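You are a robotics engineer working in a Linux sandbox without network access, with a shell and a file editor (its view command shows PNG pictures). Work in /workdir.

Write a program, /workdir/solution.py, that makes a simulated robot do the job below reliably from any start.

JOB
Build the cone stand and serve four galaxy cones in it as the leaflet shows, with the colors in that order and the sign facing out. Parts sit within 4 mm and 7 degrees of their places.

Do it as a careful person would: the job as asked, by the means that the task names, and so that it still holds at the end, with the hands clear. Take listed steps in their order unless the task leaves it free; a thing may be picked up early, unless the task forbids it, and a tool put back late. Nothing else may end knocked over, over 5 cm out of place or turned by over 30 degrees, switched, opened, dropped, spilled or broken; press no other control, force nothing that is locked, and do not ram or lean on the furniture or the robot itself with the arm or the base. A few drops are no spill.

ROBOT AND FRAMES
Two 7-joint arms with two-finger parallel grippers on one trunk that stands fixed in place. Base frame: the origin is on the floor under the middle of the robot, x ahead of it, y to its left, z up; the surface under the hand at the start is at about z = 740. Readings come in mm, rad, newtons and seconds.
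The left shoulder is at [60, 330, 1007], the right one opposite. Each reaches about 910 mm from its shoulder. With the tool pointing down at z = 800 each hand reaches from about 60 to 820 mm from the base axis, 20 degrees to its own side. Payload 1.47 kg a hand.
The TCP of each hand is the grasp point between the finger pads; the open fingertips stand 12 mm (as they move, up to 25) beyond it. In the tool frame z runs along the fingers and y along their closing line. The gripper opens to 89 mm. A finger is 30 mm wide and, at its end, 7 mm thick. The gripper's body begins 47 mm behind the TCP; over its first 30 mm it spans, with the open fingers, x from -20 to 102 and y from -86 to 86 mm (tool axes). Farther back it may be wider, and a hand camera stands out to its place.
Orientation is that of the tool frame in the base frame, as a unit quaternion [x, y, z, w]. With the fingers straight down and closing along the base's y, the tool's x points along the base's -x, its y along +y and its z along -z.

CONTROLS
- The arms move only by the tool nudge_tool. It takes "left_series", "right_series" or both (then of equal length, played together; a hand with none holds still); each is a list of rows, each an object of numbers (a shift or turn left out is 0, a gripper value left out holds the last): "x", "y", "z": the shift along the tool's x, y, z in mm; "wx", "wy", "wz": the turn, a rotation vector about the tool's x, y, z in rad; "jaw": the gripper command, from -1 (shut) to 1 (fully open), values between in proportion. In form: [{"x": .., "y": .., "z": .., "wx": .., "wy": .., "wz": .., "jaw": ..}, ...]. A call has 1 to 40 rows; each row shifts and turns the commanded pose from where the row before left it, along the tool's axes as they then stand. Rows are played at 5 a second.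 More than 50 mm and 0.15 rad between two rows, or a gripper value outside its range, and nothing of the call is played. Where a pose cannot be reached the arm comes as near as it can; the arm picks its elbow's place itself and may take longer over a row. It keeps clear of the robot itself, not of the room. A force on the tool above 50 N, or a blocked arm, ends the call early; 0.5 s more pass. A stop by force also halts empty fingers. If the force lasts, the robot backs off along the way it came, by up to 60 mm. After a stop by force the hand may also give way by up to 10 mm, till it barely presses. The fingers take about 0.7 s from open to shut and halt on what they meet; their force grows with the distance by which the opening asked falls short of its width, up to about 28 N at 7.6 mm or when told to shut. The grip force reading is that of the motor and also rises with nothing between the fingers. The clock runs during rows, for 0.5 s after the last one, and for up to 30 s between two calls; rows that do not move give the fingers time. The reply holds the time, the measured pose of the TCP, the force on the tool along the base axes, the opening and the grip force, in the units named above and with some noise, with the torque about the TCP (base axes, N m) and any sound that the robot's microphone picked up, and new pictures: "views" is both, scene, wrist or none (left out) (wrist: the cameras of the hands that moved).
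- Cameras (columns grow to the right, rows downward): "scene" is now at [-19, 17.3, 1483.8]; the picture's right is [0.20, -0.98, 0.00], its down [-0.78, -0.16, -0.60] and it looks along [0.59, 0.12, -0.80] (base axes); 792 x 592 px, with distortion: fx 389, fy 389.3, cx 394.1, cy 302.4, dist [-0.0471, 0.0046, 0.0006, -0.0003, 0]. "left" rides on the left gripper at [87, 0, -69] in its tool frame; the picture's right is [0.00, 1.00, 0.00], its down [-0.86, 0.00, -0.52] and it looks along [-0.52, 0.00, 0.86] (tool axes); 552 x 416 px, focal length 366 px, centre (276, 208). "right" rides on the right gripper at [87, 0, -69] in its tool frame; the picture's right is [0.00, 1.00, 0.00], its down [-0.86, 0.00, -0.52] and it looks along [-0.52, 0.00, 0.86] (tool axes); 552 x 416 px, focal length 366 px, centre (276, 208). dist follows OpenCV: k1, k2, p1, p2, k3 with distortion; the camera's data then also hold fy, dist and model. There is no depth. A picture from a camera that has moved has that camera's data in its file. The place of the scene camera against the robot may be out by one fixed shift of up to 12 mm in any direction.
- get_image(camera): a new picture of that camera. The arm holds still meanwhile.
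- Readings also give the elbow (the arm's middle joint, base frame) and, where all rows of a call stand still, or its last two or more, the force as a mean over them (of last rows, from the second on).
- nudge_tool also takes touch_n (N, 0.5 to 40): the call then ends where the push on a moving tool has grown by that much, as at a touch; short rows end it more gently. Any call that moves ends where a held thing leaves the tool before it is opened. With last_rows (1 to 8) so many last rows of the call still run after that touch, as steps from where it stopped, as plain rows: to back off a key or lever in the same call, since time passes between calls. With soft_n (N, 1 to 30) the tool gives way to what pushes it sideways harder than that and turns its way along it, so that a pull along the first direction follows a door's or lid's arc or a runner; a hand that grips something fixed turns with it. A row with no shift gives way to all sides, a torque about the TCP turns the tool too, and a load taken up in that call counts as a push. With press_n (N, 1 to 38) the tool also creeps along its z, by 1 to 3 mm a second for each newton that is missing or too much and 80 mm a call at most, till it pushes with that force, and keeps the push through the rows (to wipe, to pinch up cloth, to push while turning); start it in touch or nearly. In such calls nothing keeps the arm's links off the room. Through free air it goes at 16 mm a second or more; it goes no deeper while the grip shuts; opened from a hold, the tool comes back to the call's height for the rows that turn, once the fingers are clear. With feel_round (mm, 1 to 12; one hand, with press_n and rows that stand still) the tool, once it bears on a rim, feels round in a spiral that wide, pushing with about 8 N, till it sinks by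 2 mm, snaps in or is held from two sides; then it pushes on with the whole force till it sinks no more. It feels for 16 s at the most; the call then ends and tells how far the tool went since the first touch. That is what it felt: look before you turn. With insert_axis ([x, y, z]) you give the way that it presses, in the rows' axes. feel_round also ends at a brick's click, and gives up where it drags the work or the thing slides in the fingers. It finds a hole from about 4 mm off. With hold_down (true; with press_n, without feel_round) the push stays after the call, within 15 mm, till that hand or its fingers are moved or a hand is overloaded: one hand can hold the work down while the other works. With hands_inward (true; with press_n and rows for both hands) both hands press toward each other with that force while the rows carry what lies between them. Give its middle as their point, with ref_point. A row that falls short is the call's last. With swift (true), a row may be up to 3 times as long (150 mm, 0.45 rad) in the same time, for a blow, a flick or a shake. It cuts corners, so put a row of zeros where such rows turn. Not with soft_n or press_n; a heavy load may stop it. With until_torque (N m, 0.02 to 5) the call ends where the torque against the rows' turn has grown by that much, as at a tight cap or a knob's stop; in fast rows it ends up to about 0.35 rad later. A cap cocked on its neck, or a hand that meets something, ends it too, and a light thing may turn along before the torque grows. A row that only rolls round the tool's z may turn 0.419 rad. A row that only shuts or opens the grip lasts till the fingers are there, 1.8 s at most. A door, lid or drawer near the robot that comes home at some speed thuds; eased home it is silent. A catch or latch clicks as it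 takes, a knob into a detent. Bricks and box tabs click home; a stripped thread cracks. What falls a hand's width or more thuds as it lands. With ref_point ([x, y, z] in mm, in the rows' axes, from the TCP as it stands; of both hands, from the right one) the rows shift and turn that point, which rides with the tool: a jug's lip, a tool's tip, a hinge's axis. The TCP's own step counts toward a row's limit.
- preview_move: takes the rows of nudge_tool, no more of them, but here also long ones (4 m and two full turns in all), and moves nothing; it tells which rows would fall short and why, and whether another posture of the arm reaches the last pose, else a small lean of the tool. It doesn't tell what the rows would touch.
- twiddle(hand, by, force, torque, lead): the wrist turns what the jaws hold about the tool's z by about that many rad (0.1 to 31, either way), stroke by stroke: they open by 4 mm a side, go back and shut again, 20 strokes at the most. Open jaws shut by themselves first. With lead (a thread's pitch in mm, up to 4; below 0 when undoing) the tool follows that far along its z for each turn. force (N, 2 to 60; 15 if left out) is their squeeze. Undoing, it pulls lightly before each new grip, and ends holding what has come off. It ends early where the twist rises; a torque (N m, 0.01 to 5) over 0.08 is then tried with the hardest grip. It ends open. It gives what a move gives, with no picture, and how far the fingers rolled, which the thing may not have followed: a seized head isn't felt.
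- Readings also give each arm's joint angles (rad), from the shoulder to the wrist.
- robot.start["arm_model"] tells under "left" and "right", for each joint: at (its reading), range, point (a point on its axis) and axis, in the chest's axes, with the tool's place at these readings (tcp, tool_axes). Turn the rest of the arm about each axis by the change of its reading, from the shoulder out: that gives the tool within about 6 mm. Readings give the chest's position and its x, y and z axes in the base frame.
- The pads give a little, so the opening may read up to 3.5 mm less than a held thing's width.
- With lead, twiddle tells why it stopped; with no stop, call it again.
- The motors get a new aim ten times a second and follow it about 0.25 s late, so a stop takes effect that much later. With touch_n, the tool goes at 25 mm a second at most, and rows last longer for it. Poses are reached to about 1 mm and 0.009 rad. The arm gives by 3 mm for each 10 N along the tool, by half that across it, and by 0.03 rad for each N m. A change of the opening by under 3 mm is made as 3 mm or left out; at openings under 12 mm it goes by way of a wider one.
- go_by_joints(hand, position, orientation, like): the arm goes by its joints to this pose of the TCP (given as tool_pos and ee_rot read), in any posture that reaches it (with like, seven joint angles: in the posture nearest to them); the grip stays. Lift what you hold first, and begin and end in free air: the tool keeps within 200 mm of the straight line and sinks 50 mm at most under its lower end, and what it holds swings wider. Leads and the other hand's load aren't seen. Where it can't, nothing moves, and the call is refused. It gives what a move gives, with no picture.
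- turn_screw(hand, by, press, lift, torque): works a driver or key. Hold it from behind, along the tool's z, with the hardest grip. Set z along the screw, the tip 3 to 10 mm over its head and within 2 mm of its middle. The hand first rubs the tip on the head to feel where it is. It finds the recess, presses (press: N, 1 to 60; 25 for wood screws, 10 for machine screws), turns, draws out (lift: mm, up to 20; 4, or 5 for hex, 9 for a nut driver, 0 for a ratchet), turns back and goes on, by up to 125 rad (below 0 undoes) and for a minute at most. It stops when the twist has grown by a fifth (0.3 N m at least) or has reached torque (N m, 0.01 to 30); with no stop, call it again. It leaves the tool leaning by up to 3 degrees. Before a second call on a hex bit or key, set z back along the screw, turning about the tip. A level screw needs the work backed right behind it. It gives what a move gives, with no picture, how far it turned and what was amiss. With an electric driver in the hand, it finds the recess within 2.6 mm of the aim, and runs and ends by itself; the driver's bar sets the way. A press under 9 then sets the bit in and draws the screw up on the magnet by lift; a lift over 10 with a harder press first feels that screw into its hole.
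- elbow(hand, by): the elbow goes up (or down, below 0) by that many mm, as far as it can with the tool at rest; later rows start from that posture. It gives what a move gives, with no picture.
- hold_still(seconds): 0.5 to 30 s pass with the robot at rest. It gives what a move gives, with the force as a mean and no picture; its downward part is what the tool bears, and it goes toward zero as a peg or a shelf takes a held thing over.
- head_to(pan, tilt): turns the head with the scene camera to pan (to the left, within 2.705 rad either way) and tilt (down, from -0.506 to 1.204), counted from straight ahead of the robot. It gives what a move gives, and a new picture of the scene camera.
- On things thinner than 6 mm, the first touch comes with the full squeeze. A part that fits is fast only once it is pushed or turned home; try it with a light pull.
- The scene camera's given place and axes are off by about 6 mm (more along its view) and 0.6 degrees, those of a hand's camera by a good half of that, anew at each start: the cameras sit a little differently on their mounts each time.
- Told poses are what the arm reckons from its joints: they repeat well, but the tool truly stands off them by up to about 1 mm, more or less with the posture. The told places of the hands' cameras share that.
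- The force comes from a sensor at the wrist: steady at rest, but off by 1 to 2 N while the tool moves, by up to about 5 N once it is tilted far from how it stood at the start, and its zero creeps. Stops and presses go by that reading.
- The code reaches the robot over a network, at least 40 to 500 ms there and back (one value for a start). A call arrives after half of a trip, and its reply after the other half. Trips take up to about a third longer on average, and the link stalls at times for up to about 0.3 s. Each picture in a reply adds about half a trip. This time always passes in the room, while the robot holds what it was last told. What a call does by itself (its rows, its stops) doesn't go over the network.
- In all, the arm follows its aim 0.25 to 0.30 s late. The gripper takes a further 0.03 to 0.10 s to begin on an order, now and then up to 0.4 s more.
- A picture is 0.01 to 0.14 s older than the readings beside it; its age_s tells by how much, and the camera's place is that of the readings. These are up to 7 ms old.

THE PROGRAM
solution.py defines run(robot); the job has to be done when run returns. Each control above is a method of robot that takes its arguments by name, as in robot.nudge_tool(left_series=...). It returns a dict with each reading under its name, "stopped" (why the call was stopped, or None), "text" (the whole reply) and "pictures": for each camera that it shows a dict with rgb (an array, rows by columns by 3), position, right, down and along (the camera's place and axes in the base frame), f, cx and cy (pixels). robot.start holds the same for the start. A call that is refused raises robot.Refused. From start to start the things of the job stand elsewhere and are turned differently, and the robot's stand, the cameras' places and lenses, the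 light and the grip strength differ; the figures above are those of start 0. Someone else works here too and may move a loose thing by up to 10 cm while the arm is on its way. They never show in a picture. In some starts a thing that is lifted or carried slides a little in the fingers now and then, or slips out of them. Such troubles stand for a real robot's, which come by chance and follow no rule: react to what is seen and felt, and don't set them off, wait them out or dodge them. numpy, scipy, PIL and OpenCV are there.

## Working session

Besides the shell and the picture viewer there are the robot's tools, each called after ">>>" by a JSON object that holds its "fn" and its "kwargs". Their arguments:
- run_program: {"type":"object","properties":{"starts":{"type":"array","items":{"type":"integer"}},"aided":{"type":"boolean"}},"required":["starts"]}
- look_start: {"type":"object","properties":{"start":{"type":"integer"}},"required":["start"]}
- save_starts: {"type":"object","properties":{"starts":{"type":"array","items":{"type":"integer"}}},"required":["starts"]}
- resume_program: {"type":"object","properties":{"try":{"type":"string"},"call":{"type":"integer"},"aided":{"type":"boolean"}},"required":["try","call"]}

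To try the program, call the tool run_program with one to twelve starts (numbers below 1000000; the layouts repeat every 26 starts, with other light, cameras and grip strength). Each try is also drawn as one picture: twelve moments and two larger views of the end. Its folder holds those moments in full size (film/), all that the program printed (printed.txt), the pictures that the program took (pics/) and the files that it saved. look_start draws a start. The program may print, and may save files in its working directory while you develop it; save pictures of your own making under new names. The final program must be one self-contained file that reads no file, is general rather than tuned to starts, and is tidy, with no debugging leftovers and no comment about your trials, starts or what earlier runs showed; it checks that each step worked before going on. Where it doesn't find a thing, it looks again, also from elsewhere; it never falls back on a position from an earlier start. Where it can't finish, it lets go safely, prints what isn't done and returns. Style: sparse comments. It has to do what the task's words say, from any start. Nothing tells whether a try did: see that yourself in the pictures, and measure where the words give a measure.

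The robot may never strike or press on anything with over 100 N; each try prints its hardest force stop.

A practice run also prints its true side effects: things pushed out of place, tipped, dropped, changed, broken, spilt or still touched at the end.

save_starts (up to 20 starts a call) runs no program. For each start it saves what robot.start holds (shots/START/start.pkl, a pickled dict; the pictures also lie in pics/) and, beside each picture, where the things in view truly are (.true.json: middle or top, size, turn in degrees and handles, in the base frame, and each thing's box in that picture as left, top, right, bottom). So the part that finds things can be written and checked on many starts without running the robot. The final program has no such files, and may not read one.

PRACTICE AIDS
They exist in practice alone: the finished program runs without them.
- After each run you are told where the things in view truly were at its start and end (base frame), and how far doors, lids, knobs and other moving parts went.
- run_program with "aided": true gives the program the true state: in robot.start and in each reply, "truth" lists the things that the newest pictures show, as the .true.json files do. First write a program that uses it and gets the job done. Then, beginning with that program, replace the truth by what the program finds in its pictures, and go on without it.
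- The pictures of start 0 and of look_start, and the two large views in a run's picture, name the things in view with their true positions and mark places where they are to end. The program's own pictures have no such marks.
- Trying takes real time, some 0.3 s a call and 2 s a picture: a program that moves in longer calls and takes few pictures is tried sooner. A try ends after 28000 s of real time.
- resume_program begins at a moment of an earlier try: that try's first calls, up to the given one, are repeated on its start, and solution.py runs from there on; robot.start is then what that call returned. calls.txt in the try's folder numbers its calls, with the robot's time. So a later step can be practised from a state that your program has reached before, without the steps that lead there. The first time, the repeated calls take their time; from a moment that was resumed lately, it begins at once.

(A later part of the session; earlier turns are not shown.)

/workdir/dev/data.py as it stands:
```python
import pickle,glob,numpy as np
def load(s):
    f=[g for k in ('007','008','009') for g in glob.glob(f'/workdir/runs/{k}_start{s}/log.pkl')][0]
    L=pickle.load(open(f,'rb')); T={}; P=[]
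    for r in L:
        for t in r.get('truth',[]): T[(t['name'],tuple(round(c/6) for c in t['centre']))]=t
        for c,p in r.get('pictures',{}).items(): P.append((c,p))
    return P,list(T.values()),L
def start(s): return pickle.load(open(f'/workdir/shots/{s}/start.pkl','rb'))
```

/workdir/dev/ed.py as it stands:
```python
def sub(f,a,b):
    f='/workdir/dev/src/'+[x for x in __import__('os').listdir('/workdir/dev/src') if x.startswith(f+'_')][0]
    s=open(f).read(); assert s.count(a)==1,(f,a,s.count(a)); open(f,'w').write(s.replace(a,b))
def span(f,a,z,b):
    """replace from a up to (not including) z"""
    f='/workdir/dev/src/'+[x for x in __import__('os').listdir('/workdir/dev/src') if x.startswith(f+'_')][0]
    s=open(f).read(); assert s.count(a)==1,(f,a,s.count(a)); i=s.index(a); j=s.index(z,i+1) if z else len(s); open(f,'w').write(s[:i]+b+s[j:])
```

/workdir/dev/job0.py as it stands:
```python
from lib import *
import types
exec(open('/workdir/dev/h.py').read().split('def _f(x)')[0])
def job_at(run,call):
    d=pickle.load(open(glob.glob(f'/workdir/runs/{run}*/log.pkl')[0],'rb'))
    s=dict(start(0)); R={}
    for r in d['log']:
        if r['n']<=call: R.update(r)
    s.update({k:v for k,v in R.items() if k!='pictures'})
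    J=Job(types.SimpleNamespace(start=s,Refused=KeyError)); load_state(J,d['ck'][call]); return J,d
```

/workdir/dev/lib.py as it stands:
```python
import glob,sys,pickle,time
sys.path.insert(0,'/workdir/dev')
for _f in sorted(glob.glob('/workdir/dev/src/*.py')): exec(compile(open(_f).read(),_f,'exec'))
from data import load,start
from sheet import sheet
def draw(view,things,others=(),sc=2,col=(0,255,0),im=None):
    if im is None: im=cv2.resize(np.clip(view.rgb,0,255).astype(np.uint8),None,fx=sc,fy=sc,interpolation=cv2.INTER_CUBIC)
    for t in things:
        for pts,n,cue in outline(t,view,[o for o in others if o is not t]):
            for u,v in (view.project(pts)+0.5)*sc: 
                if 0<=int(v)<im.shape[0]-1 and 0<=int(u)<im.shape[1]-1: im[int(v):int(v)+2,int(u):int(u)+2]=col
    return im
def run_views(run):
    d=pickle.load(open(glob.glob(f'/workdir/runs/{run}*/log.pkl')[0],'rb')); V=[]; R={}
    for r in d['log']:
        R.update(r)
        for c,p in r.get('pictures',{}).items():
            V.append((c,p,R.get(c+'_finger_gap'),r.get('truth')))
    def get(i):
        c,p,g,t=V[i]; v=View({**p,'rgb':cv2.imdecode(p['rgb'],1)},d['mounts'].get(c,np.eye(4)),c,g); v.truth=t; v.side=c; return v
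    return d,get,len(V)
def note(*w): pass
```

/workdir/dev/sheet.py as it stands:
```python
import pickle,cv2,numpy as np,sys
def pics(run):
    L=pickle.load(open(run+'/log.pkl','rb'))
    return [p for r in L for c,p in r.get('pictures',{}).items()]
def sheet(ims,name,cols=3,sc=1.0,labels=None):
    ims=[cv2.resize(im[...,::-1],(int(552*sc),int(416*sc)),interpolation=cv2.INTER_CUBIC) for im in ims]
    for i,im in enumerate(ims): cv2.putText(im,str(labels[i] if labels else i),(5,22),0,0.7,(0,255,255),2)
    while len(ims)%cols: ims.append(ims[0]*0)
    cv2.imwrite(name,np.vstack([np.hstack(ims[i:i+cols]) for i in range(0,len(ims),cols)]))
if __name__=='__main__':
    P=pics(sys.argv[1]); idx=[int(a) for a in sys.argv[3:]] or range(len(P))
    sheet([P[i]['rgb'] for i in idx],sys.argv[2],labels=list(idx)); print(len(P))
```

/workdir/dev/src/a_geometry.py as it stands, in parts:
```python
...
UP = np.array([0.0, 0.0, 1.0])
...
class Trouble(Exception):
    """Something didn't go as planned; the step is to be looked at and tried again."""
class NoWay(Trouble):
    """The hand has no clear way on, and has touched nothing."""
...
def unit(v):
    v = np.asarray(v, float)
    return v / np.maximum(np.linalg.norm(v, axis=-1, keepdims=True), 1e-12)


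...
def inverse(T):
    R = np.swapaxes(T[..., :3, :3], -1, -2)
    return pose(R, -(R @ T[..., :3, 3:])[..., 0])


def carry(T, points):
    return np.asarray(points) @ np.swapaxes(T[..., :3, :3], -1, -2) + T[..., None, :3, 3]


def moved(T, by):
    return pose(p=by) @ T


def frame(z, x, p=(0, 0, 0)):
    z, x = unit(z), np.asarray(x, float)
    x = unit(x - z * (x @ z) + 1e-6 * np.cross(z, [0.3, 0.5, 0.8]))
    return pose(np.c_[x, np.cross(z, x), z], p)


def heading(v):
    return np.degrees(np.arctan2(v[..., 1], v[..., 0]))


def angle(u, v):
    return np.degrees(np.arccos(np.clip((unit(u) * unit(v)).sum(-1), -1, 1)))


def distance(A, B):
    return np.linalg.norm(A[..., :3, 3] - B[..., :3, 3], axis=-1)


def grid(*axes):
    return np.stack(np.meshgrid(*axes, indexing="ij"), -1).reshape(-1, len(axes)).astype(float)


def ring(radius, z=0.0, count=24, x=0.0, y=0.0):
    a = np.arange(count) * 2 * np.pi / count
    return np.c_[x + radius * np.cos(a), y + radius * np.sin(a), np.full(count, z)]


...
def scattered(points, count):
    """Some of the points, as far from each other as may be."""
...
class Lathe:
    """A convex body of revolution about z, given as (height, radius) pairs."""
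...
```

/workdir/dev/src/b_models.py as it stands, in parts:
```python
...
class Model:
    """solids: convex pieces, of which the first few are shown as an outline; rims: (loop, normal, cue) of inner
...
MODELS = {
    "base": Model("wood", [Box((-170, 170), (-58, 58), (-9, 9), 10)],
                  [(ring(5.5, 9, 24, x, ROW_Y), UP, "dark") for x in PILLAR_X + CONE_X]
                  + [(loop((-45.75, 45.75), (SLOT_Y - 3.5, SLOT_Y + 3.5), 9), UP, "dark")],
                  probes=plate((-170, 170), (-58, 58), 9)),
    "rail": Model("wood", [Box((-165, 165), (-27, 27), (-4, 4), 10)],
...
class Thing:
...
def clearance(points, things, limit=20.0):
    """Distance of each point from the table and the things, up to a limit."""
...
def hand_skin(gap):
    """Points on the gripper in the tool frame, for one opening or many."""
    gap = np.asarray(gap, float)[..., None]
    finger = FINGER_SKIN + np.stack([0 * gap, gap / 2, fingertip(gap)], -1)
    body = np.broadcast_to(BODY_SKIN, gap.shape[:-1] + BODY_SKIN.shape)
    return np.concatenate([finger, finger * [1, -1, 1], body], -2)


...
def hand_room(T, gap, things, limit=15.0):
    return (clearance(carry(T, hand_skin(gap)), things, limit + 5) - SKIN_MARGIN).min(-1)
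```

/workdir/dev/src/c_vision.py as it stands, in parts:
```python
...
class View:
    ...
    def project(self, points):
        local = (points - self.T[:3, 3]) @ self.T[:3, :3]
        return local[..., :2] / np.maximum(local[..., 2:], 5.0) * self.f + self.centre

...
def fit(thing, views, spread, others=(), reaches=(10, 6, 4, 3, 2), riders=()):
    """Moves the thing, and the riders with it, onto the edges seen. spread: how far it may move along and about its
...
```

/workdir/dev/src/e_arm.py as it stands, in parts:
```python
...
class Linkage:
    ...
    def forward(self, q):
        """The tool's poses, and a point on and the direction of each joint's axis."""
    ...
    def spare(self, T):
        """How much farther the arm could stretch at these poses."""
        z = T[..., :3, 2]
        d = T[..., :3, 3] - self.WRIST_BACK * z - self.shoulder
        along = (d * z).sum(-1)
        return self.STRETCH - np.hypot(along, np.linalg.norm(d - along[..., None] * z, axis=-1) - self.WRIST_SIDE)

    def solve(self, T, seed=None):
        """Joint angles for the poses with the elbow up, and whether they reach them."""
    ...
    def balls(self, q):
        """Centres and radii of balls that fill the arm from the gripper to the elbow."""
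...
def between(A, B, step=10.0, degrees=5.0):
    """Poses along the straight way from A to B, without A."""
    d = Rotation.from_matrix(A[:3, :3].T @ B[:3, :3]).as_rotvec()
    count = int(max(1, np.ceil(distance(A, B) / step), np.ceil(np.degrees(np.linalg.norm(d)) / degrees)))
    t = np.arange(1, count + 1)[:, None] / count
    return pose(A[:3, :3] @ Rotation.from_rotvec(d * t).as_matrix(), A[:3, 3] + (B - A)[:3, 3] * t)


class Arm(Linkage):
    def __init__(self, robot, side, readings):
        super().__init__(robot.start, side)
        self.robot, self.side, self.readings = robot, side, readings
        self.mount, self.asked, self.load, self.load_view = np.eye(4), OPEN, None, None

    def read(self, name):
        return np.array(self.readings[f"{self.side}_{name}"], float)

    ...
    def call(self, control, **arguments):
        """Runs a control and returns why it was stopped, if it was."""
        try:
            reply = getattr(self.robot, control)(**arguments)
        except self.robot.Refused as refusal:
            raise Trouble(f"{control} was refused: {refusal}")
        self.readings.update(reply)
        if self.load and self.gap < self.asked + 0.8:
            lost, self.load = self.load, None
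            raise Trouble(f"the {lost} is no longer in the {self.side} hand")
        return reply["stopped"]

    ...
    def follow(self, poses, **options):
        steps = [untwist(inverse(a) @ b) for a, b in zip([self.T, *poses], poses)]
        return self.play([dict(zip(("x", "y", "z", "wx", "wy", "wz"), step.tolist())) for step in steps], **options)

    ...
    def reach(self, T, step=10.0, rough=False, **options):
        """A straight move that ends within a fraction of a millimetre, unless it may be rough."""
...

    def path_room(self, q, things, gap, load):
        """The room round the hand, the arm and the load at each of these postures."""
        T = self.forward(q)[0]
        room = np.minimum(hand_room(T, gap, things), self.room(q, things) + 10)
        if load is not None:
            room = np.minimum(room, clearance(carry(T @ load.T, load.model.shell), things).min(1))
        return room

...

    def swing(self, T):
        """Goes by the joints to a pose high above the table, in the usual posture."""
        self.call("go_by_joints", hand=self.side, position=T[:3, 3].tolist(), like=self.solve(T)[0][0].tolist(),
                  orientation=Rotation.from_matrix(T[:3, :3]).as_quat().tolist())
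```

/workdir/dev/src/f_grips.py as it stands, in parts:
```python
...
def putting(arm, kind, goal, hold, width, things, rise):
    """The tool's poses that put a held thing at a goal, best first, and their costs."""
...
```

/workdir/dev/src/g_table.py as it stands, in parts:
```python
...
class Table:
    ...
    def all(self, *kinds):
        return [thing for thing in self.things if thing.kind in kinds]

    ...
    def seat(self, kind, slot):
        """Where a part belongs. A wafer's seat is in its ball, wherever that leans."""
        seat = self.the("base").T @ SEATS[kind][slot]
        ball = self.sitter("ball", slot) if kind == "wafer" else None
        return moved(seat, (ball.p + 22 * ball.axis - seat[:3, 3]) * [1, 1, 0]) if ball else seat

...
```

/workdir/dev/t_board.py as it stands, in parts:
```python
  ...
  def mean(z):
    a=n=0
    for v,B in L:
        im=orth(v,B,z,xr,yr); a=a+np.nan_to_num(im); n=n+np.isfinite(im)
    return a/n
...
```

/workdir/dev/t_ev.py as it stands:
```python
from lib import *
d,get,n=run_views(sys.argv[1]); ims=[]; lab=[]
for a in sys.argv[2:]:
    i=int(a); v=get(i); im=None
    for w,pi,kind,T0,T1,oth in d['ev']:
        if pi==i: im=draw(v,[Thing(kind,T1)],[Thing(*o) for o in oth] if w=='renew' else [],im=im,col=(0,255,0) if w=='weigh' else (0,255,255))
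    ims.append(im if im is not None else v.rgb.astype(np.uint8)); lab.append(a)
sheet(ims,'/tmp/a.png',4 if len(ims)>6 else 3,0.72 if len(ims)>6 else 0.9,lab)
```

View /workdir/runs/035_start41/film.png

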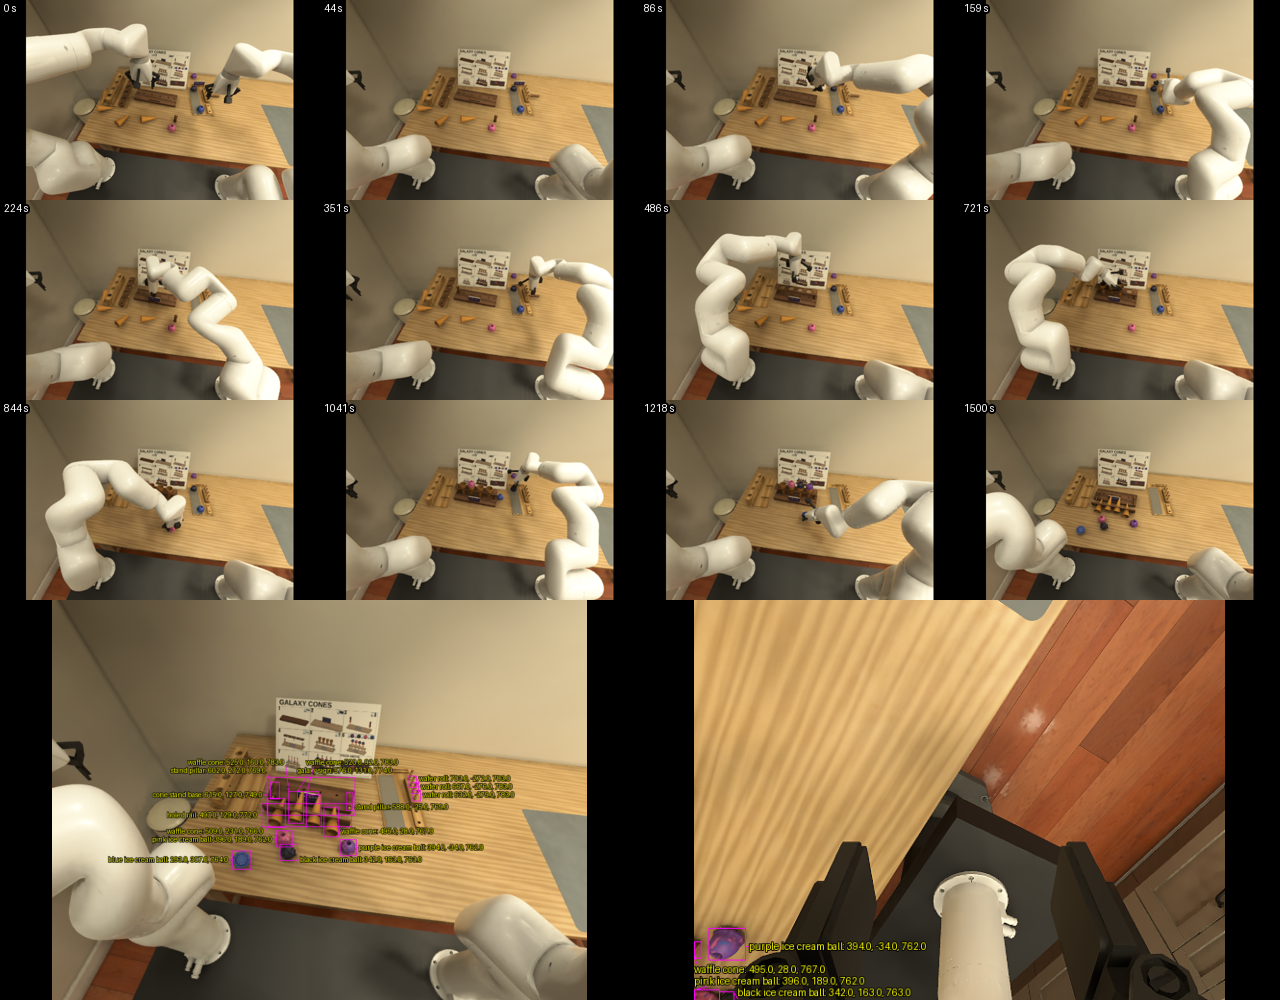

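```bash
cd /workdir/dev; export OMP_NUM_THREADS=1 OPENBLAS_NUM_THREADS=1; for s in 30 34 41 44; do grep "sign" ../runs/035_start$s/notes.txt | grep -v insert | cut -c1-150; done; grep "insert sign" ../runs/035_start30/notes.txt | cut -c18-90;  python3 t_ev.py 035_start30 22 23 24 25 26 27
```

```text
[76 p21 134s] seek sign@[799, -216, 772] 0.98
[76 p21 134s] plan sign@[799, -216, 772] 0 True 5.56 right 6.00
[88 p23 193s] renew sign [799.0, -215.5, 774.0] d[0.3, 0.1, 2.5] 2.4deg 0.94 err[2.0, -0.5, 2.0] tilt4.6/0
[93 p24 200s] renew sign [798.8, -215.9, 774.2] d[-0.2, -0.4, 0.3] 0.1deg 0.94 err[1.8, -0.9, 2.2] tilt4.7/0
[97 p24 208s] gripped sign@[799, -216, 774]^[-0.08, 0.0, 1.0] 26.70 0 6.10 6.00
[103 p26 217s] still sign [795.8, -216.1, 840.0] d[0,0,0] 0.0deg 1.0 err[0.8, -0.1, 2.0] tilt8.3/8
[106 p27 224s] weigh sign [467.9, 82.9, 810.8] d[0.8, 0.1, 0.8] 1.5deg 0.93 err[0.9, 0.9, 2.8] tilt1.3/1
[122 p28 251s] weigh sign [468.2, 83.6, 808.8] d[-0.1, -0.2, -0.5] 0.1deg 0.87 err[1.2, 0.6, 2.8] tilt0.2/2
[156 p29 310s] weigh sign [466.8, 82.4, 807.4] d[0.5, 0.1, -1.7] 0.0deg 0.88 err[1.8, 0.4, 4.4] tilt0.2/1
[184 p32 356s] renew sign [466.2, 79.9, 774.2] d[-1.5, -0.3, -4.4] 0.4deg 0.99 err[0.2, -0.1, 0.2] tilt0.4/0
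[76 p21 130s] seek sign@[798, -214, 772] 0.97
[76 p21 130s] plan sign@[798, -214, 772] 0 True 5.93 right 6.00
[88 p23 191s] renew sign [796.9, -214.0, 773.9] d[-1.0, 0.1, 1.6] 0.3deg 0.94 err[-0.1, 1.0, 1.9] tilt1.0/0
[93 p24 198s] renew sign [796.7, -214.4, 773.8] d[-0.2, -0.3, -0.1] 0.6deg 0.92 err[-0.3, 0.6, 1.8] tilt0.4/0
[93 p24 198s] trouble the sign has to be taken another way
[93 p24 198s] plan sign@[797, -214, 774] 0 True 6.06 right 6.00
[104 p26 223s] renew sign [797.3, -214.3, 773.5] d[0.5, 0.1, -0.3] 0.4deg 0.98 err[0.3, 0.7, 1.5] tilt0.8/0
[108 p27 229s] renew sign [797.3, -214.2, 773.5] d[0.0, 0.1, -0.1] 0.1deg 0.98 err[0.3, 0.8, 1.5] tilt0.7/0
[112 p27 237s] gripped sign@[797, -214, 773] 27.40 0 6.10 6.00
[118 p29 245s] still sign [792.2, -213.3, 840.1] d[0,0,0] 0.0deg 1.0 err[-0.8, -0.3, 1.1] tilt7.2/7
[121 p30 252s] weigh sign [501.2, 93.3, 806.0] d[0.4, -0.1, -1.1] 0.4deg 0.92 err[0.2, 0.3, 0.0] tilt0.6/1
[137 p33 284s] renew sign [499.2, 91.8, 774.5] d[-0.2, 0.4, 0.4] 0.2deg 0.98 err[0.2, 0.8, 0.5] tilt0.2/0
[73 p21 142s] seek sign@[810, -230, 770] 0.91
[73 p21 142s] plan sign@[810, -230, 770] 0 True 7.93 right 6.00
[88 p23 176s] renew sign [809.8, -228.9, 773.0] d[-0.2, 1.0, 2.7] 1.5deg 0.95 err[1.8, -0.9, 1.0] tilt3.1/0
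[93 p24 184s] renew sign [808.4, -229.1, 773.3] d[-1.5, -0.2, 0.3] 2.9deg 0.95 err[0.4, -1.1, 1.3] tilt0.6/0
[97 p24 193s] gripped sign@[808, -229, 773] 22.20 0 6.10 6.00
[103 p26 202s] still sign [789.7, -230.7, 840.0] d[0,0,0] 0.0deg 1.0 err[0.7, -0.7, 1.0] tilt6.4/6
[106 p27 210s] weigh sign [574.1, 130.5, 808.0] d[-0.0, 0.1, 1.3] 0.2deg 0.92 err[1.1, -0.5, 2.0] tilt0.1/0
[120 p30 241s] renew sign [573.3, 130.5, 775.7] d[-0.2, -0.2, -1.0] 0.4deg 0.96 err[0.3, -1.5, 1.7] tilt0.4/0
[74 p21 132s] seek sign@[849, -217, 773] 1.00
[74 p21 132s] plan sign@[849, -217, 773] 0 True 12.79 right 6.00
[86 p23 191s] renew sign [848.8, -216.1, 771.1] d[-0.3, 0.7, -1.6] 1.6deg 0.92 err[1.8, -1.1, -0.9] tilt0.5/0
[91 p24 198s] renew sign [848.8, -215.1, 771.3] d[0.0, 1.1, 0.2] 0.6deg 0.94 err[1.8, -0.1, -0.7] tilt0.1/0
[91 p24 198s] trouble the sign has to be taken another way
[91 p24 198s] plan sign@[849, -215, 771] 0 True 14.10 right 6.00
[102 p26 219s] renew sign [849.2, -217.2, 774.1] d[0.4, -2.1, 2.8] 1.9deg 0.96 err[2.2, -2.2, 2.1] tilt2.0/0
[107 p27 225s] renew sign [849.5, -217.2, 772.3] d[0.2, -0.0, -1.8] 1.4deg 0.98 err[2.5, -2.2, 0.3] tilt0.9/0
[111 p27 233s] gripped sign@[849, -217, 772] 21.40 0 6.10 6.00
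[117 p29 243s] still sign [838.7, -218.7, 837.6] d[0,0,0] 0.0deg 1.0 err[0.7, -2.7, -0.4] tilt19.6/19
[123 p30 254s] weigh sign [464.1, 64.8, 807.2] d[-0.1, -0.2, -1.5] 1.0deg 0.95 err[3.1, -2.2, -2.8] tilt1.3/1
[139 p33 284s] renew sign [463.0, 65.4, 774.5] d[-0.2, 1.0, 3.0] 0.3deg 0.97 err[2.0, -0.6, 0.5] tilt0.1/0
sert sign [0.0, 0.0] 3.57 True [0.8, -0.2, 1.5]
sert sign [1.3, 0.1] 11.87 True [-0.2, -0.4, -0.4]
sert sign [-1.3, -0.1] 3.37 True [0.6, -0.3, 0.9]
sert sign [0.0, 0.0] 3.10 True [0.3, -0.3, 0.7]
sert sign [1.3, 0.1] 3.20 True [0.2, -0.2, 0.2]
sert sign [-1.3, -0.1] 10.30 True [0.2, -0.4, 0.4]
sert sign [2.6, 0.2] 12.40 True [-0.2, -0.3, 0.1]
sert sign [-2.6, -0.2] 10.40 True [0.5, -0.2, 0.5]
sert sign [0.6, 1.2] 3.40 True [0.0, -0.1, 0.4]
sert sign [-0.6, -1.2] 9.10 True [1.5, 0.9, -0.1]
sert sign [-0.7, 1.1] 2.90 True [1.0, -0.2, 0.6]
sert sign [0.7, -1.1] 3.10 True [0.0, 2.7, 0.6]
sert sign [0.0, 0.0] 11.64 True [0.4, 0.2, 0.5]
sert sign [1.9, 1.3] 12.74 True [0.1, -0.3, -0.2]
sert sign [-1.9, -1.3] 12.54 True [0.6, 2.0, 0.2]
sert sign [-2.0, 1.0] 11.94 True [0.3, -0.5, 0.7]
sert sign [2.0, -1.0] 4.24 True [0.3, 1.4, 0.7]
```

View /tmp/a.png

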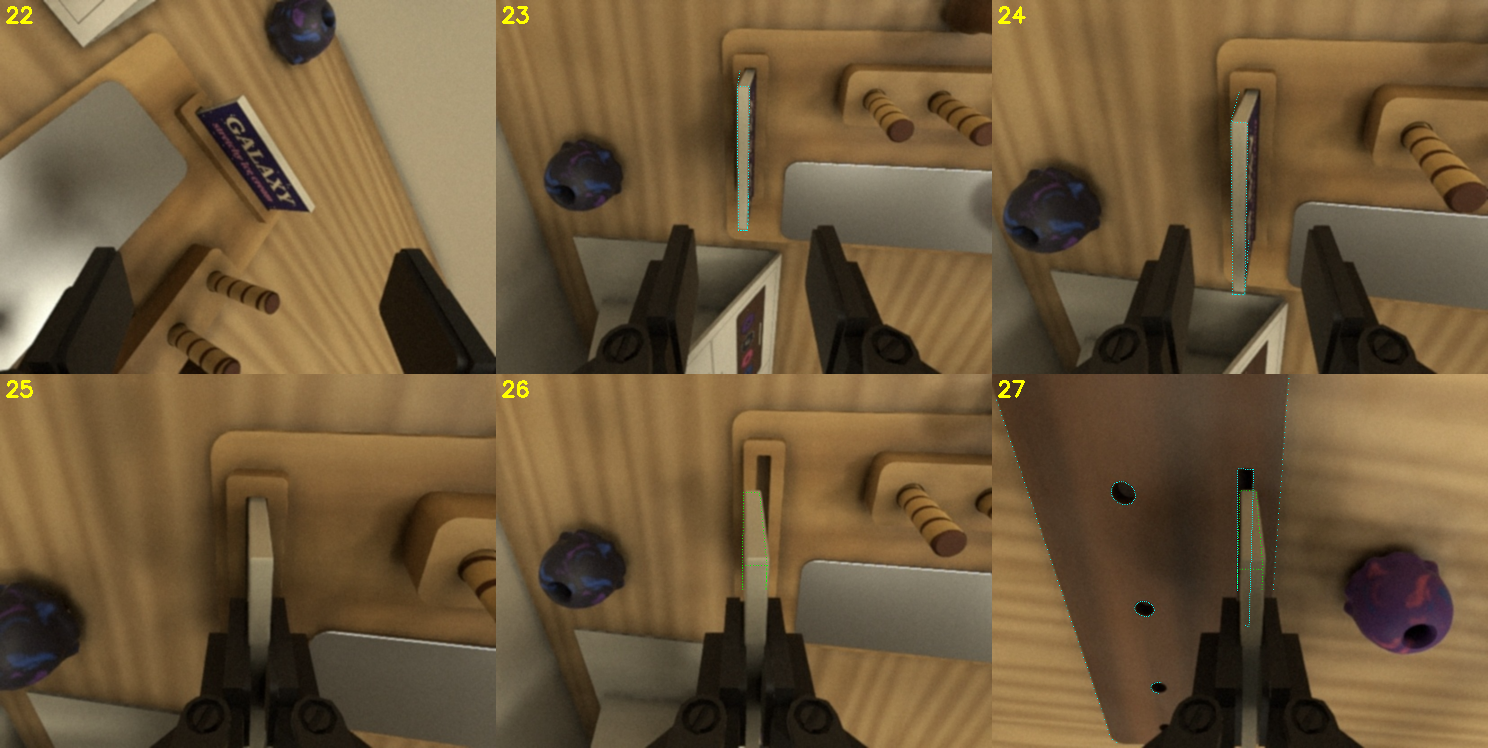

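```bash
cd /workdir/dev; export OMP_NUM_THREADS=1 OPENBLAS_NUM_THREADS=1
cat > e1.py <<'E'
from ed import *
span('e','    def path_room(','    def swing(','''    def path_room(self, q, things):
        """The room round the hand, the arm and the load at each of these postures."""
        T = self.forward(q)[0]
        room = np.minimum(hand_room(T, self.gap, things), self.room(q, things) + 10)
        if self.load:
            room = np.minimum(room, clearance(carry(T @ self.load.T, self.load.model.shell), things).min(1))
        return room

    def exits(self, q):
        """Postures along straight ways from a posture into free air: upward, and as far inward as the reach needs."""
        T, tried = self.forward(q)[0][0], []
        points = np.vstack([hand_skin(self.gap)] + ([carry(self.load.T, self.load.model.shell)] if self.load else []))
        low, inward = carry(T, points)[:, 2].min(), unit((self.shoulder - T[:3, 3]) * [1, 1, 0])
        for level, pull, aside in DETOURS:
            highs = moved(T, UP * max(0, level - low) + np.cross(UP, inward) * aside
                          + np.outer(np.arange(pull, pull + 200, 10), inward))
            high = highs[np.argmax(self.spare(highs) > min(self.spare(T), 15) - 1)]
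            if all(distance(high, other) > 15 for other in tried):
                tried.append(high)
                yield np.vstack([q, self.solve(between(T, high), q)[0]])

    def route(self, start, goal, things, margin):
        """Postures along a clear way up, across and down from one posture to another, or None."""
        ends = np.array([start, goal])
        T, rooms = self.forward(ends)[0], self.path_room(ends, things)

        def clear(path):
            needed = (rooms[:, None] + distance(self.forward(path)[0], T[:, None]) / 10).min(0) - 2
            return (self.path_room(path, things) >= np.minimum(needed, margin)).all()

        exits, found = [filter(clear, self.exits(q)) for q in ends], ([], [])
        for end in (0, 1) * 14:
            for way in itertools.islice(exits[end], 1):
                found[end].append(way)
                for up, down in itertools.product(*[[way] if i == end else found[i] for i in (0, 1)]):
                    across = np.linspace(up[-1], down[-1], 2 + int(np.abs(down[-1] - up[-1]) @ [30, 30, 24, 24, 12, 12, 6]))
                    if clear(across):
                        return np.vstack([up, across[1:], down[-2::-1]])
        return None

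    def travel(self, choices, things):
        """Takes the hand to the first of some poses to which there is a clear way, slowly if that way is narrow."""
        start = self.solve(self.T)[0][0] if self.wound else self.q
        for (margin, step), T in itertools.product([(14, 36), (6, 12)], np.reshape(choices, (-1, 4, 4))):
            goal, reached = self.solve(T)
            path = self.route(start, goal[0], things, margin) if reached[0] else None
            if path is not None:
                break
        else:
            raise NoWay(f"there is no clear way for the {self.side} hand")
        poses = self.forward(path)[0]
        poses, rows = [*(poses @ inverse(poses[0]) @ self.T)[1:-1], T], [self.T]
        for here, after in zip(poses, [*poses[1:], None]):
            if after is None or len(between(rows[-1], after, step, 7.5)) > 1:
                rows.extend(between(rows[-1], here, step, 7.5))
        stopped = self.follow(rows[1:])
        if stopped:
            raise Trouble(f"the {self.side} hand was stopped: {stopped}")
        sag = self.balls(goal)[0][0, -1, 2] - self.balls(self.q)[0][0, -1, 2]
        if sag > 25:
            self.call("elbow", hand=self.side, by=float(sag))
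        if distance(self.T, T) > 3:
            self.reach(T)

''')
sub('e','''class Arm(Linkage):''','''# Ways into free air, the likeliest first: the level that hand and load rise to, and how far they go in and aside.
DETOURS = sorted(itertools.product((855, 900, 970, 1040, 1100, 0), (0, 70, 140), (0, -50, 50)),
                 key=lambda way: abs(way[0] - 855) / 60 + way[1] / 40 + abs(way[2]) / 12)


class Arm(Linkage):''')
sub('e','''        self.readings.update(reply)
        if self.load and self.gap < self.asked + 0.8:
            lost, self.load = self.load, None
            raise Trouble(f"the {lost} is no longer in the {self.side} hand")
''','''        before = self.gap
        self.readings.update(reply)
        if self.load and self.gap < self.asked + 0.8:
            lost, self.load = self.load, None
            raise Trouble(f"the {lost} is no longer in the {self.side} hand")
        if self.load and self.gap < before - 1.5:
            self.call("hold_still", seconds=0.7)
''')
E
python3 e1.py; cat > t_tmp.py <<'E'
from job0 import *
for run in ('035_start30','035_start34'):
    d=pickle.load(open(f'/workdir/runs/{run}/log.pkl','rb'))
    J,d=job_at(run,list(d['ck'])[-1])
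    arm=J.arms[1]; slot=J.order.index(arm.load.colour)
    poses,cost=putting(arm,'ball',J.seat('ball',slot),inverse(arm.load.T),arm.gap,J.things,33); print(cost[:8])
    for T in moved(poses[:3],UP*33):
      for m in (14,6):
        t=time.time(); p=arm.route(arm.q,arm.solve(T)[0][0],J.things,m); print(m,time.time()-t, None if p is None else arm.forward(p)[0][::len(p)//7,:3,3].round().astype(int).tolist())
E
python3 t_tmp.py; grep -n "route\|path_room\|raised" t_*.py | head
```

```text
[5.87981347]
14 0.293748140335083 [[918, -181, 834], [845, -187, 929], [808, -142, 932], [758, -87, 933], [695, -25, 938], [621, 41, 952], [539, 104, 979], [496, 133, 934]]
6 0.43509531021118164 [[918, -181, 834], [841, -181, 889], [807, -141, 900], [759, -90, 908], [699, -29, 919], [627, 36, 940], [545, 100, 973], [496, 133, 943]]
[6.08030678 6.08673775 6.09699499 6.14479145 6.40046588]
14 0.279510498046875 [[910, -163, 833], [781, -188, 880], [764, -141, 878], [749, -86, 883], [726, -29, 901], [693, 29, 929], [649, 86, 966], [610, 123, 961]]
6 0.7044706344604492 [[910, -163, 833], [852, -175, 913], [809, -127, 917], [762, -71, 907], [709, -21, 902], [652, 23, 903], [593, 60, 909], [583, 101, 915]]
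14 0.28359246253967285 [[910, -163, 833], [781, -188, 880], [759, -139, 878], [740, -83, 885], [714, -25, 903], [681, 34, 932], [638, 92, 971], [609, 123, 943]]
6 0.6457252502441406 [[910, -163, 833], [864, -172, 897], [826, -144, 923], [792, -81, 914], [751, -21, 909], [706, 34, 908], [656, 84, 910], [609, 123, 915]]
14 0.2814478874206543 [[910, -163, 833], [781, -188, 880], [756, -136, 880], [733, -78, 888], [706, -19, 907], [672, 40, 937], [629, 99, 978], [608, 123, 924]]
6 0.6746115684509277 [[910, -163, 833], [864, -172, 897], [827, -146, 924], [795, -87, 918], [758, -32, 913], [717, 19, 911], [673, 66, 911], [626, 108, 914]]
t_sweep.py:9:            g,ok=a.solve(T); p=a.route(q,g[0],[],OPEN,None) if ok[0] else None
t_tmp.py:9:        t=time.time(); p=arm.route(arm.q,arm.solve(T)[0][0],J.things,m); print(m,time.time()-t, None if p is None else arm.forward(p)[0][::len(p)//7,:3,3].round().astype(int).tolist())
```

```bash
cd /workdir/dev; export OMP_NUM_THREADS=1 OPENBLAS_NUM_THREADS=1; cat > t_tmp.py <<'E'
from lib import *
ims=[];lab=[]
for run,col,ps in (('035_start41','blue',(96,97,112,113,117,118,119,120,121,122,125,126)),('030_start29','black',(120,123,124,127,130,133,136,137,140,143,144,149))):
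    d,get,n=run_views(run)
    for i in ps:
        v=get(i); t=[x for x in v.truth or [] if col+' ice' in x['name']]
        if not t: continue
        t=t[0]; c=np.array(t['centre'],float); uv=v.project(c); r=int(366*36/np.linalg.norm(c-v.T[:3,3]))
        im=cv2.getRectSubPix(np.uint8(np.clip(v.rgb*(1.6 if col=='black' else 1.1),0,255)),(2*r,2*r),tuple(uv)); ims.append(cv2.resize(im,(260,260),interpolation=cv2.INTER_CUBIC)); lab.append(f"{i} t{t['tilt']}")
        if i in(96,120): print(t)
sheet(ims,'/tmp/a.png',6,1.0,lab)
E
python3 t_tmp.py
```

```text
{'name': 'blue ice cream ball', 'centre': [633.0, -68.0, 763.0], 'size': [54.0, 54.0, 45.0], 'yaw': -172.0, 'tilt': 116, 'foot_top_z': [720.0, 807.0]}
{'name': 'blue ice cream ball', 'centre': [447.0, 32.0, 763.0], 'size': [54.0, 54.0, 45.0], 'yaw': 171.0, 'tilt': 116, 'foot_top_z': [729.0, 798.0]}
{'name': 'black ice cream ball', 'centre': [747.0, 110.0, 764.0], 'size': [54.0, 54.0, 45.0], 'yaw': -64.0, 'tilt': 149, 'foot_top_z': [727.0, 801.0]}
```

View /tmp/a.png

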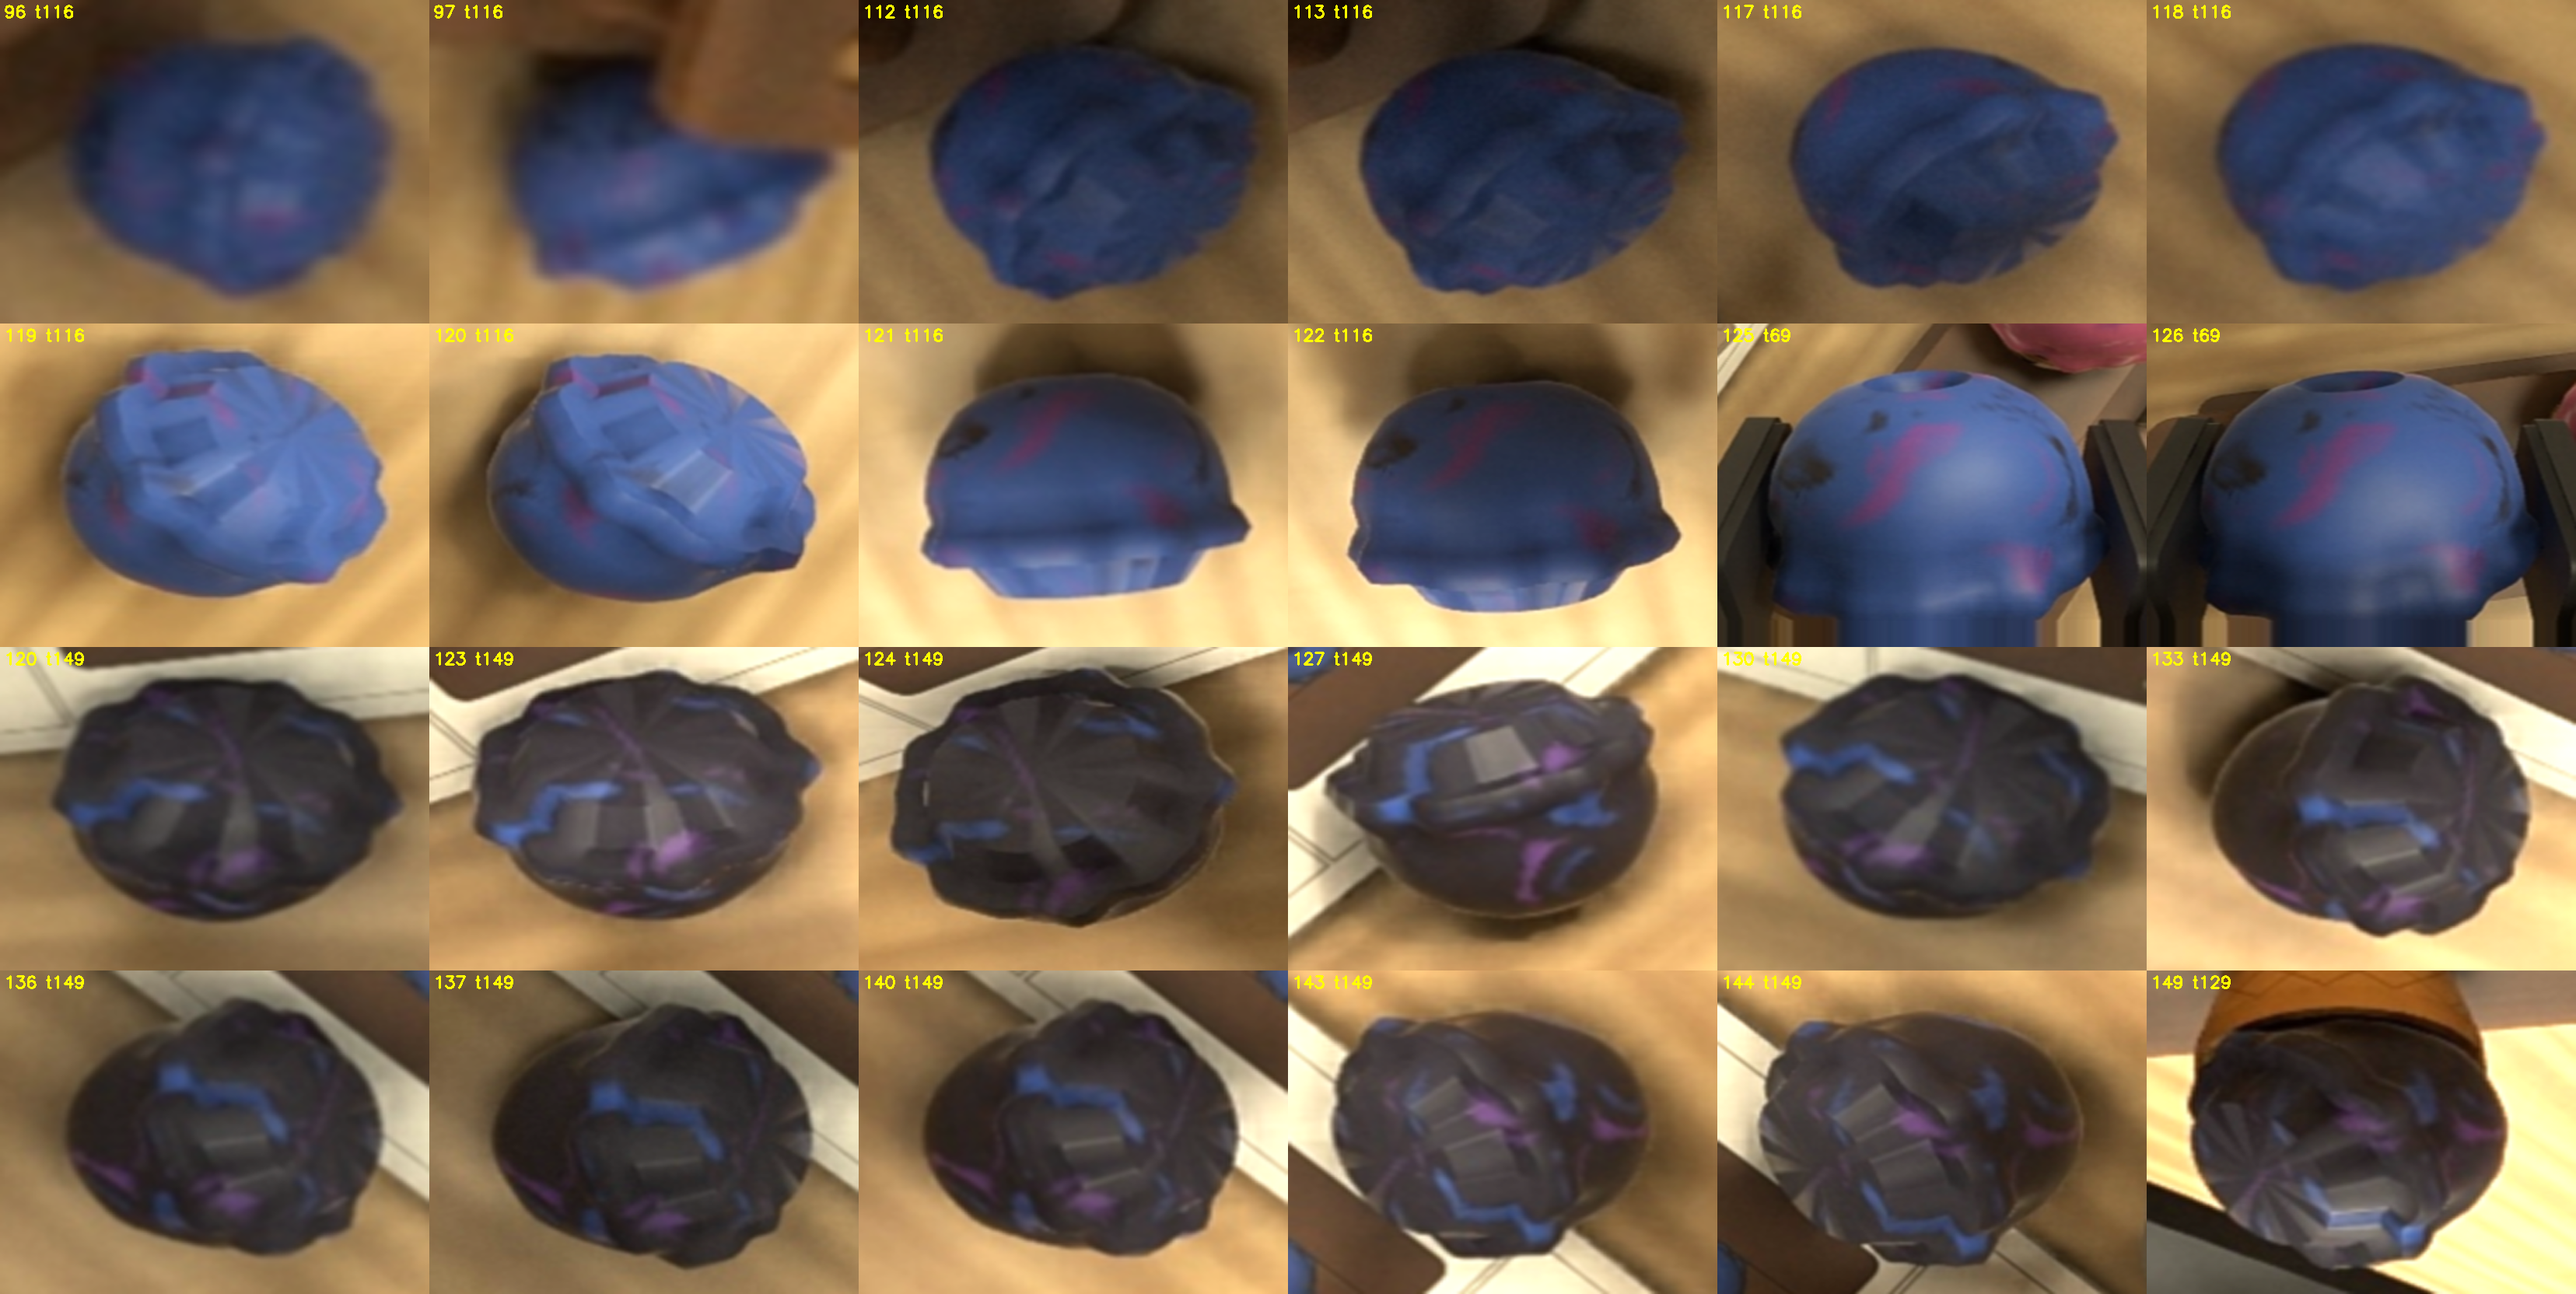

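```bash
cd /workdir/dev; export OMP_NUM_THREADS=1 OPENBLAS_NUM_THREADS=1; cat > t_ball.py <<'E'
from lib import *
import warnings
def sets():
    out=[]
    for run,col,pss in (('035_start41','blue',[(96,97),(112,113),(96,97,112,113),(119,120),(117,118,119,120,121,122)]),('030_start29','black',[(118,119),(121,122),(120,123,127),(130,133,136,143),(141,142)])):
        d,get,n=run_views(run)
        for ps in pss:
            V=[get(i) for i in ps]; t=[x for v in V for x in v.truth or [] if col+' ice' in x['name']][0]
            oth=[[Thing(*o) for o in e[5]] for e in d['ev'] if e[0]=='renew' and e[1]>=ps[-1]-2 and e[2]=='ball'][0]
            out.append((run,ps,V,t,[o for o in oth if np.linalg.norm(o.p-t['centre'])>20]))
    return out
if __name__=='__main__':
    S=sets()
    dome=[(-2,25.3),(4,24.5),(11,21.9),(17,17.7),(21,12.7),(23.3,7.7)]
    rim=[(ring(7.4,23.3,32),UP,'dark')]
    for name,M in [('old',MODELS['ball']),('new',Model('ball',[Lathe((-9,25.0),*dome),Lathe((-14.5,25),(-12.5,27),(-8,25)),Lathe((-22.5,16),(-14,20))],rim))]:
        MODELS['ball']=M; print(name)
        for run,ps,V,t,oth in S:
            t0=time.time(); R=[]
            for ax in scattered(unit(np.random.default_rng(0).normal(size=(2000,3))),40):
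                g=Thing('ball',frame(ax,[1,0,0],np.array(t['centre'])+[3,-2,2]))
                f,sh,c=fit(g,V,(8,8,8,20,20,1e-3),oth,(10,6,4,3,2)); R.append((sh,f))
            R.sort(key=lambda r:-r[0]); b=R[0]; alt=[r for r in R if angle(r[1].axis,b[1].axis)>40][0]
            print(ps,t['tilt'],'best %.2f tilt %.0f az %.0f err %.1f'%(b[0],angle(b[1].axis,UP),heading(b[1].axis),np.linalg.norm(b[1].p-t['centre'])),'| alt %.2f tilt %.0f az %.0f'%(alt[0],angle(alt[1].axis,UP),heading(alt[1].axis)),'n',sum(angle(r[1].axis,b[1].axis)<15 for r in R),'%.1fs'%(time.time()-t0))
E
python3 t_ball.py
```

```text
old
(96, 97) 116 best 0.98 tilt 114 az 116 err 1.3 | alt 0.87 tilt 85 az -113 n 1 1.2s
(112, 113) 116 best 0.87 tilt 116 az 116 err 1.1 | alt 0.82 tilt 73 az 104 n 2 1.4s
(96, 97, 112, 113) 116 best 0.90 tilt 116 az 115 err 1.4 | alt 0.68 tilt 93 az -17 n 3 2.6s
(119, 120) 116 best 0.87 tilt 116 az 81 err 1.0 | alt 0.76 tilt 75 az 63 n 4 1.4s
(117, 118, 119, 120, 121, 122) 116 best 0.79 tilt 117 az 81 err 1.1 | alt 0.54 tilt 116 az -36 n 4 4.1s
(118, 119) 149 best 0.93 tilt 148 az 137 err 1.4 | alt 0.79 tilt 123 az 26 n 3 1.5s
(121, 122) 149 best 0.89 tilt 147 az 136 err 1.1 | alt 0.78 tilt 112 az -18 n 2 1.5s
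(120, 123, 127) 149 best 0.77 tilt 149 az 138 err 1.1 | alt 0.65 tilt 160 az -33 n 3 2.8s
(130, 133, 136, 143) 149 best 0.75 tilt 152 az 137 err 0.9 | alt 0.57 tilt 89 az -71 n 4 3.1s
(141, 142) 149 best 0.88 tilt 148 az 136 err 1.0 | alt 0.78 tilt 112 az -20 n 2 1.5s
new
(96, 97) 116 best 0.95 tilt 134 az 106 err 1.9 | alt 0.78 tilt 83 az -114 n 3 2.3s
(112, 113) 116 best 0.93 tilt 119 az 117 err 1.1 | alt 0.75 tilt 77 az 98 n 2 2.6s
(96, 97, 112, 113) 116 best 0.91 tilt 117 az 116 err 1.4 | alt 0.64 tilt 105 az -122 n 3 4.6s
(119, 120) 116 best 0.90 tilt 121 az 84 err 0.7 | alt 0.70 tilt 59 az 62 n 3 2.6s
(117, 118, 119, 120, 121, 122) 116 best 0.84 tilt 118 az 82 err 1.3 | alt 0.52 tilt 62 az 73 n 3 7.3s
(118, 119) 149 best 0.92 tilt 147 az 136 err 1.4 | alt 0.76 tilt 128 az 25 n 1 2.5s
(121, 122) 149 best 0.91 tilt 149 az 134 err 1.2 | alt 0.77 tilt 114 az -21 n 2 2.3s
(120, 123, 127) 149 best 0.77 tilt 150 az 134 err 1.2 | alt 0.61 tilt 67 az -75 n 2 4.3s
(130, 133, 136, 143) 149 best 0.75 tilt 156 az 142 err 0.9 | alt 0.56 tilt 120 az -25 n 3 5.9s
(141, 142) 149 best 0.88 tilt 150 az 135 err 1.2 | alt 0.74 tilt 114 az -21 n 1 2.4s
```

```bash
cd /workdir/dev; export OMP_NUM_THREADS=1 OPENBLAS_NUM_THREADS=1; cat > t_tmp.py <<'E'
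from lib import *
ims=[];lab=[]
for run in ('035_start30','035_start34','035_start41','035_start44'):
    d,get,n=run_views(run)
    for w,pi,kind,T0,T1,oth in [e for e in d['ev'] if e[2]=='sign' and e[0]=='renew'][::4]+[e for e in d['ev'] if e[2]=='sign' and e[0]=='renew'][-1:]:
        v=get(22 if pi<28 else pi); side=np.sign((v.T[:3,3]-T1[:3,3])@T1[:3,1])
        P=grid(np.arange(26,-26,-0.25),np.arange(-45,45,0.25)); P=np.c_[P[:,1],np.full(len(P),3*side),P[:,0]]
        uv=v.project(carry(T1,P)).reshape(208,360,2).astype(np.float32)
        ims.append(cv2.remap(v.rgb,uv,None,cv2.INTER_LINEAR).clip(0,255).astype(np.uint8)); lab.append(f'{side} {angle(v.T[:3,3]-T1[:3,3],side*T1[:3,1]):.0f}')
        t=cv2.remap(v.tints,uv,None,cv2.INTER_LINEAR)[:,40:-40]
        print(run,pi,side,np.round(t[...,2].mean(1)[8::16],1),np.round(np.median(t[30:150],(0,1)),2))
sheet(ims,'/tmp/a.png',4,1.0,lab)
E
python3 t_tmp.py
```

```text
035_start30 23 -1.0 [-1.2 -1.4 -0.7 -0.7 -0.5 -0.6 -1.5 -1.4 -0.8 -1.1 -1.7 -1.6 -0.6] [ 0.   -0.59 -0.9 ]
035_start30 32 -1.0 [-1.2 -1.4 -0.7 -0.7 -0.5 -1.2 -1.6 -0.9 -1.2 -1.8 -1.3 -0.9 -0.9] [ 0.04 -0.6  -1.09]
035_start34 23 -1.0 [-1.4 -1.5 -0.7 -0.9 -0.6 -1.3 -1.6 -0.9 -1.2 -1.8 -1.5 -0.4 -0.4] [ 0.07 -0.64 -1.15]
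035_start34 33 -1.0 [-1.4 -1.5 -0.7 -0.9 -0.6 -1.4 -1.6 -0.9 -1.3 -1.8 -1.5 -0.8 -0.8] [ 0.06 -0.64 -1.24]
035_start34 33 -1.0 [-1.4 -1.5 -0.7 -0.9 -0.6 -1.4 -1.6 -0.9 -1.3 -1.8 -1.5 -0.8 -0.8] [ 0.06 -0.64 -1.24]
035_start41 23 -1.0 [-0.9 -1.3 -0.7 -0.6 -0.5 -0.6 -1.3 -1.3 -0.8 -1.1 -1.6 -1.4 -0.7] [ 0.01 -0.6  -0.86]
035_start41 30 -1.0 [-1.1 -1.4 -0.5 -0.6 -0.4 -1.1 -1.5 -0.7 -1.1 -1.7 -1.1 -0.8 -0.8] [ 0.06 -0.62 -0.94]
035_start44 23 -1.0 [-1.4 -1.4 -0.7 -0.7 -0.6 -1.3 -1.5 -0.8 -1.2 -1.6 -1.2 -0.3 -0.3] [ 0.05 -0.72 -1.14]
035_start44 33 -1.0 [-1.4 -1.4 -0.7 -0.8 -0.7 -1.4 -1.5 -0.8 -1.3 -1.7 -1.5 -0.8 -0.8] [ 0.06 -0.69 -1.26]
035_start44 33 -1.0 [-1.4 -1.4 -0.7 -0.8 -0.7 -1.4 -1.5 -0.8 -1.3 -1.7 -1.5 -0.8 -0.8] [ 0.06 -0.69 -1.26]
```

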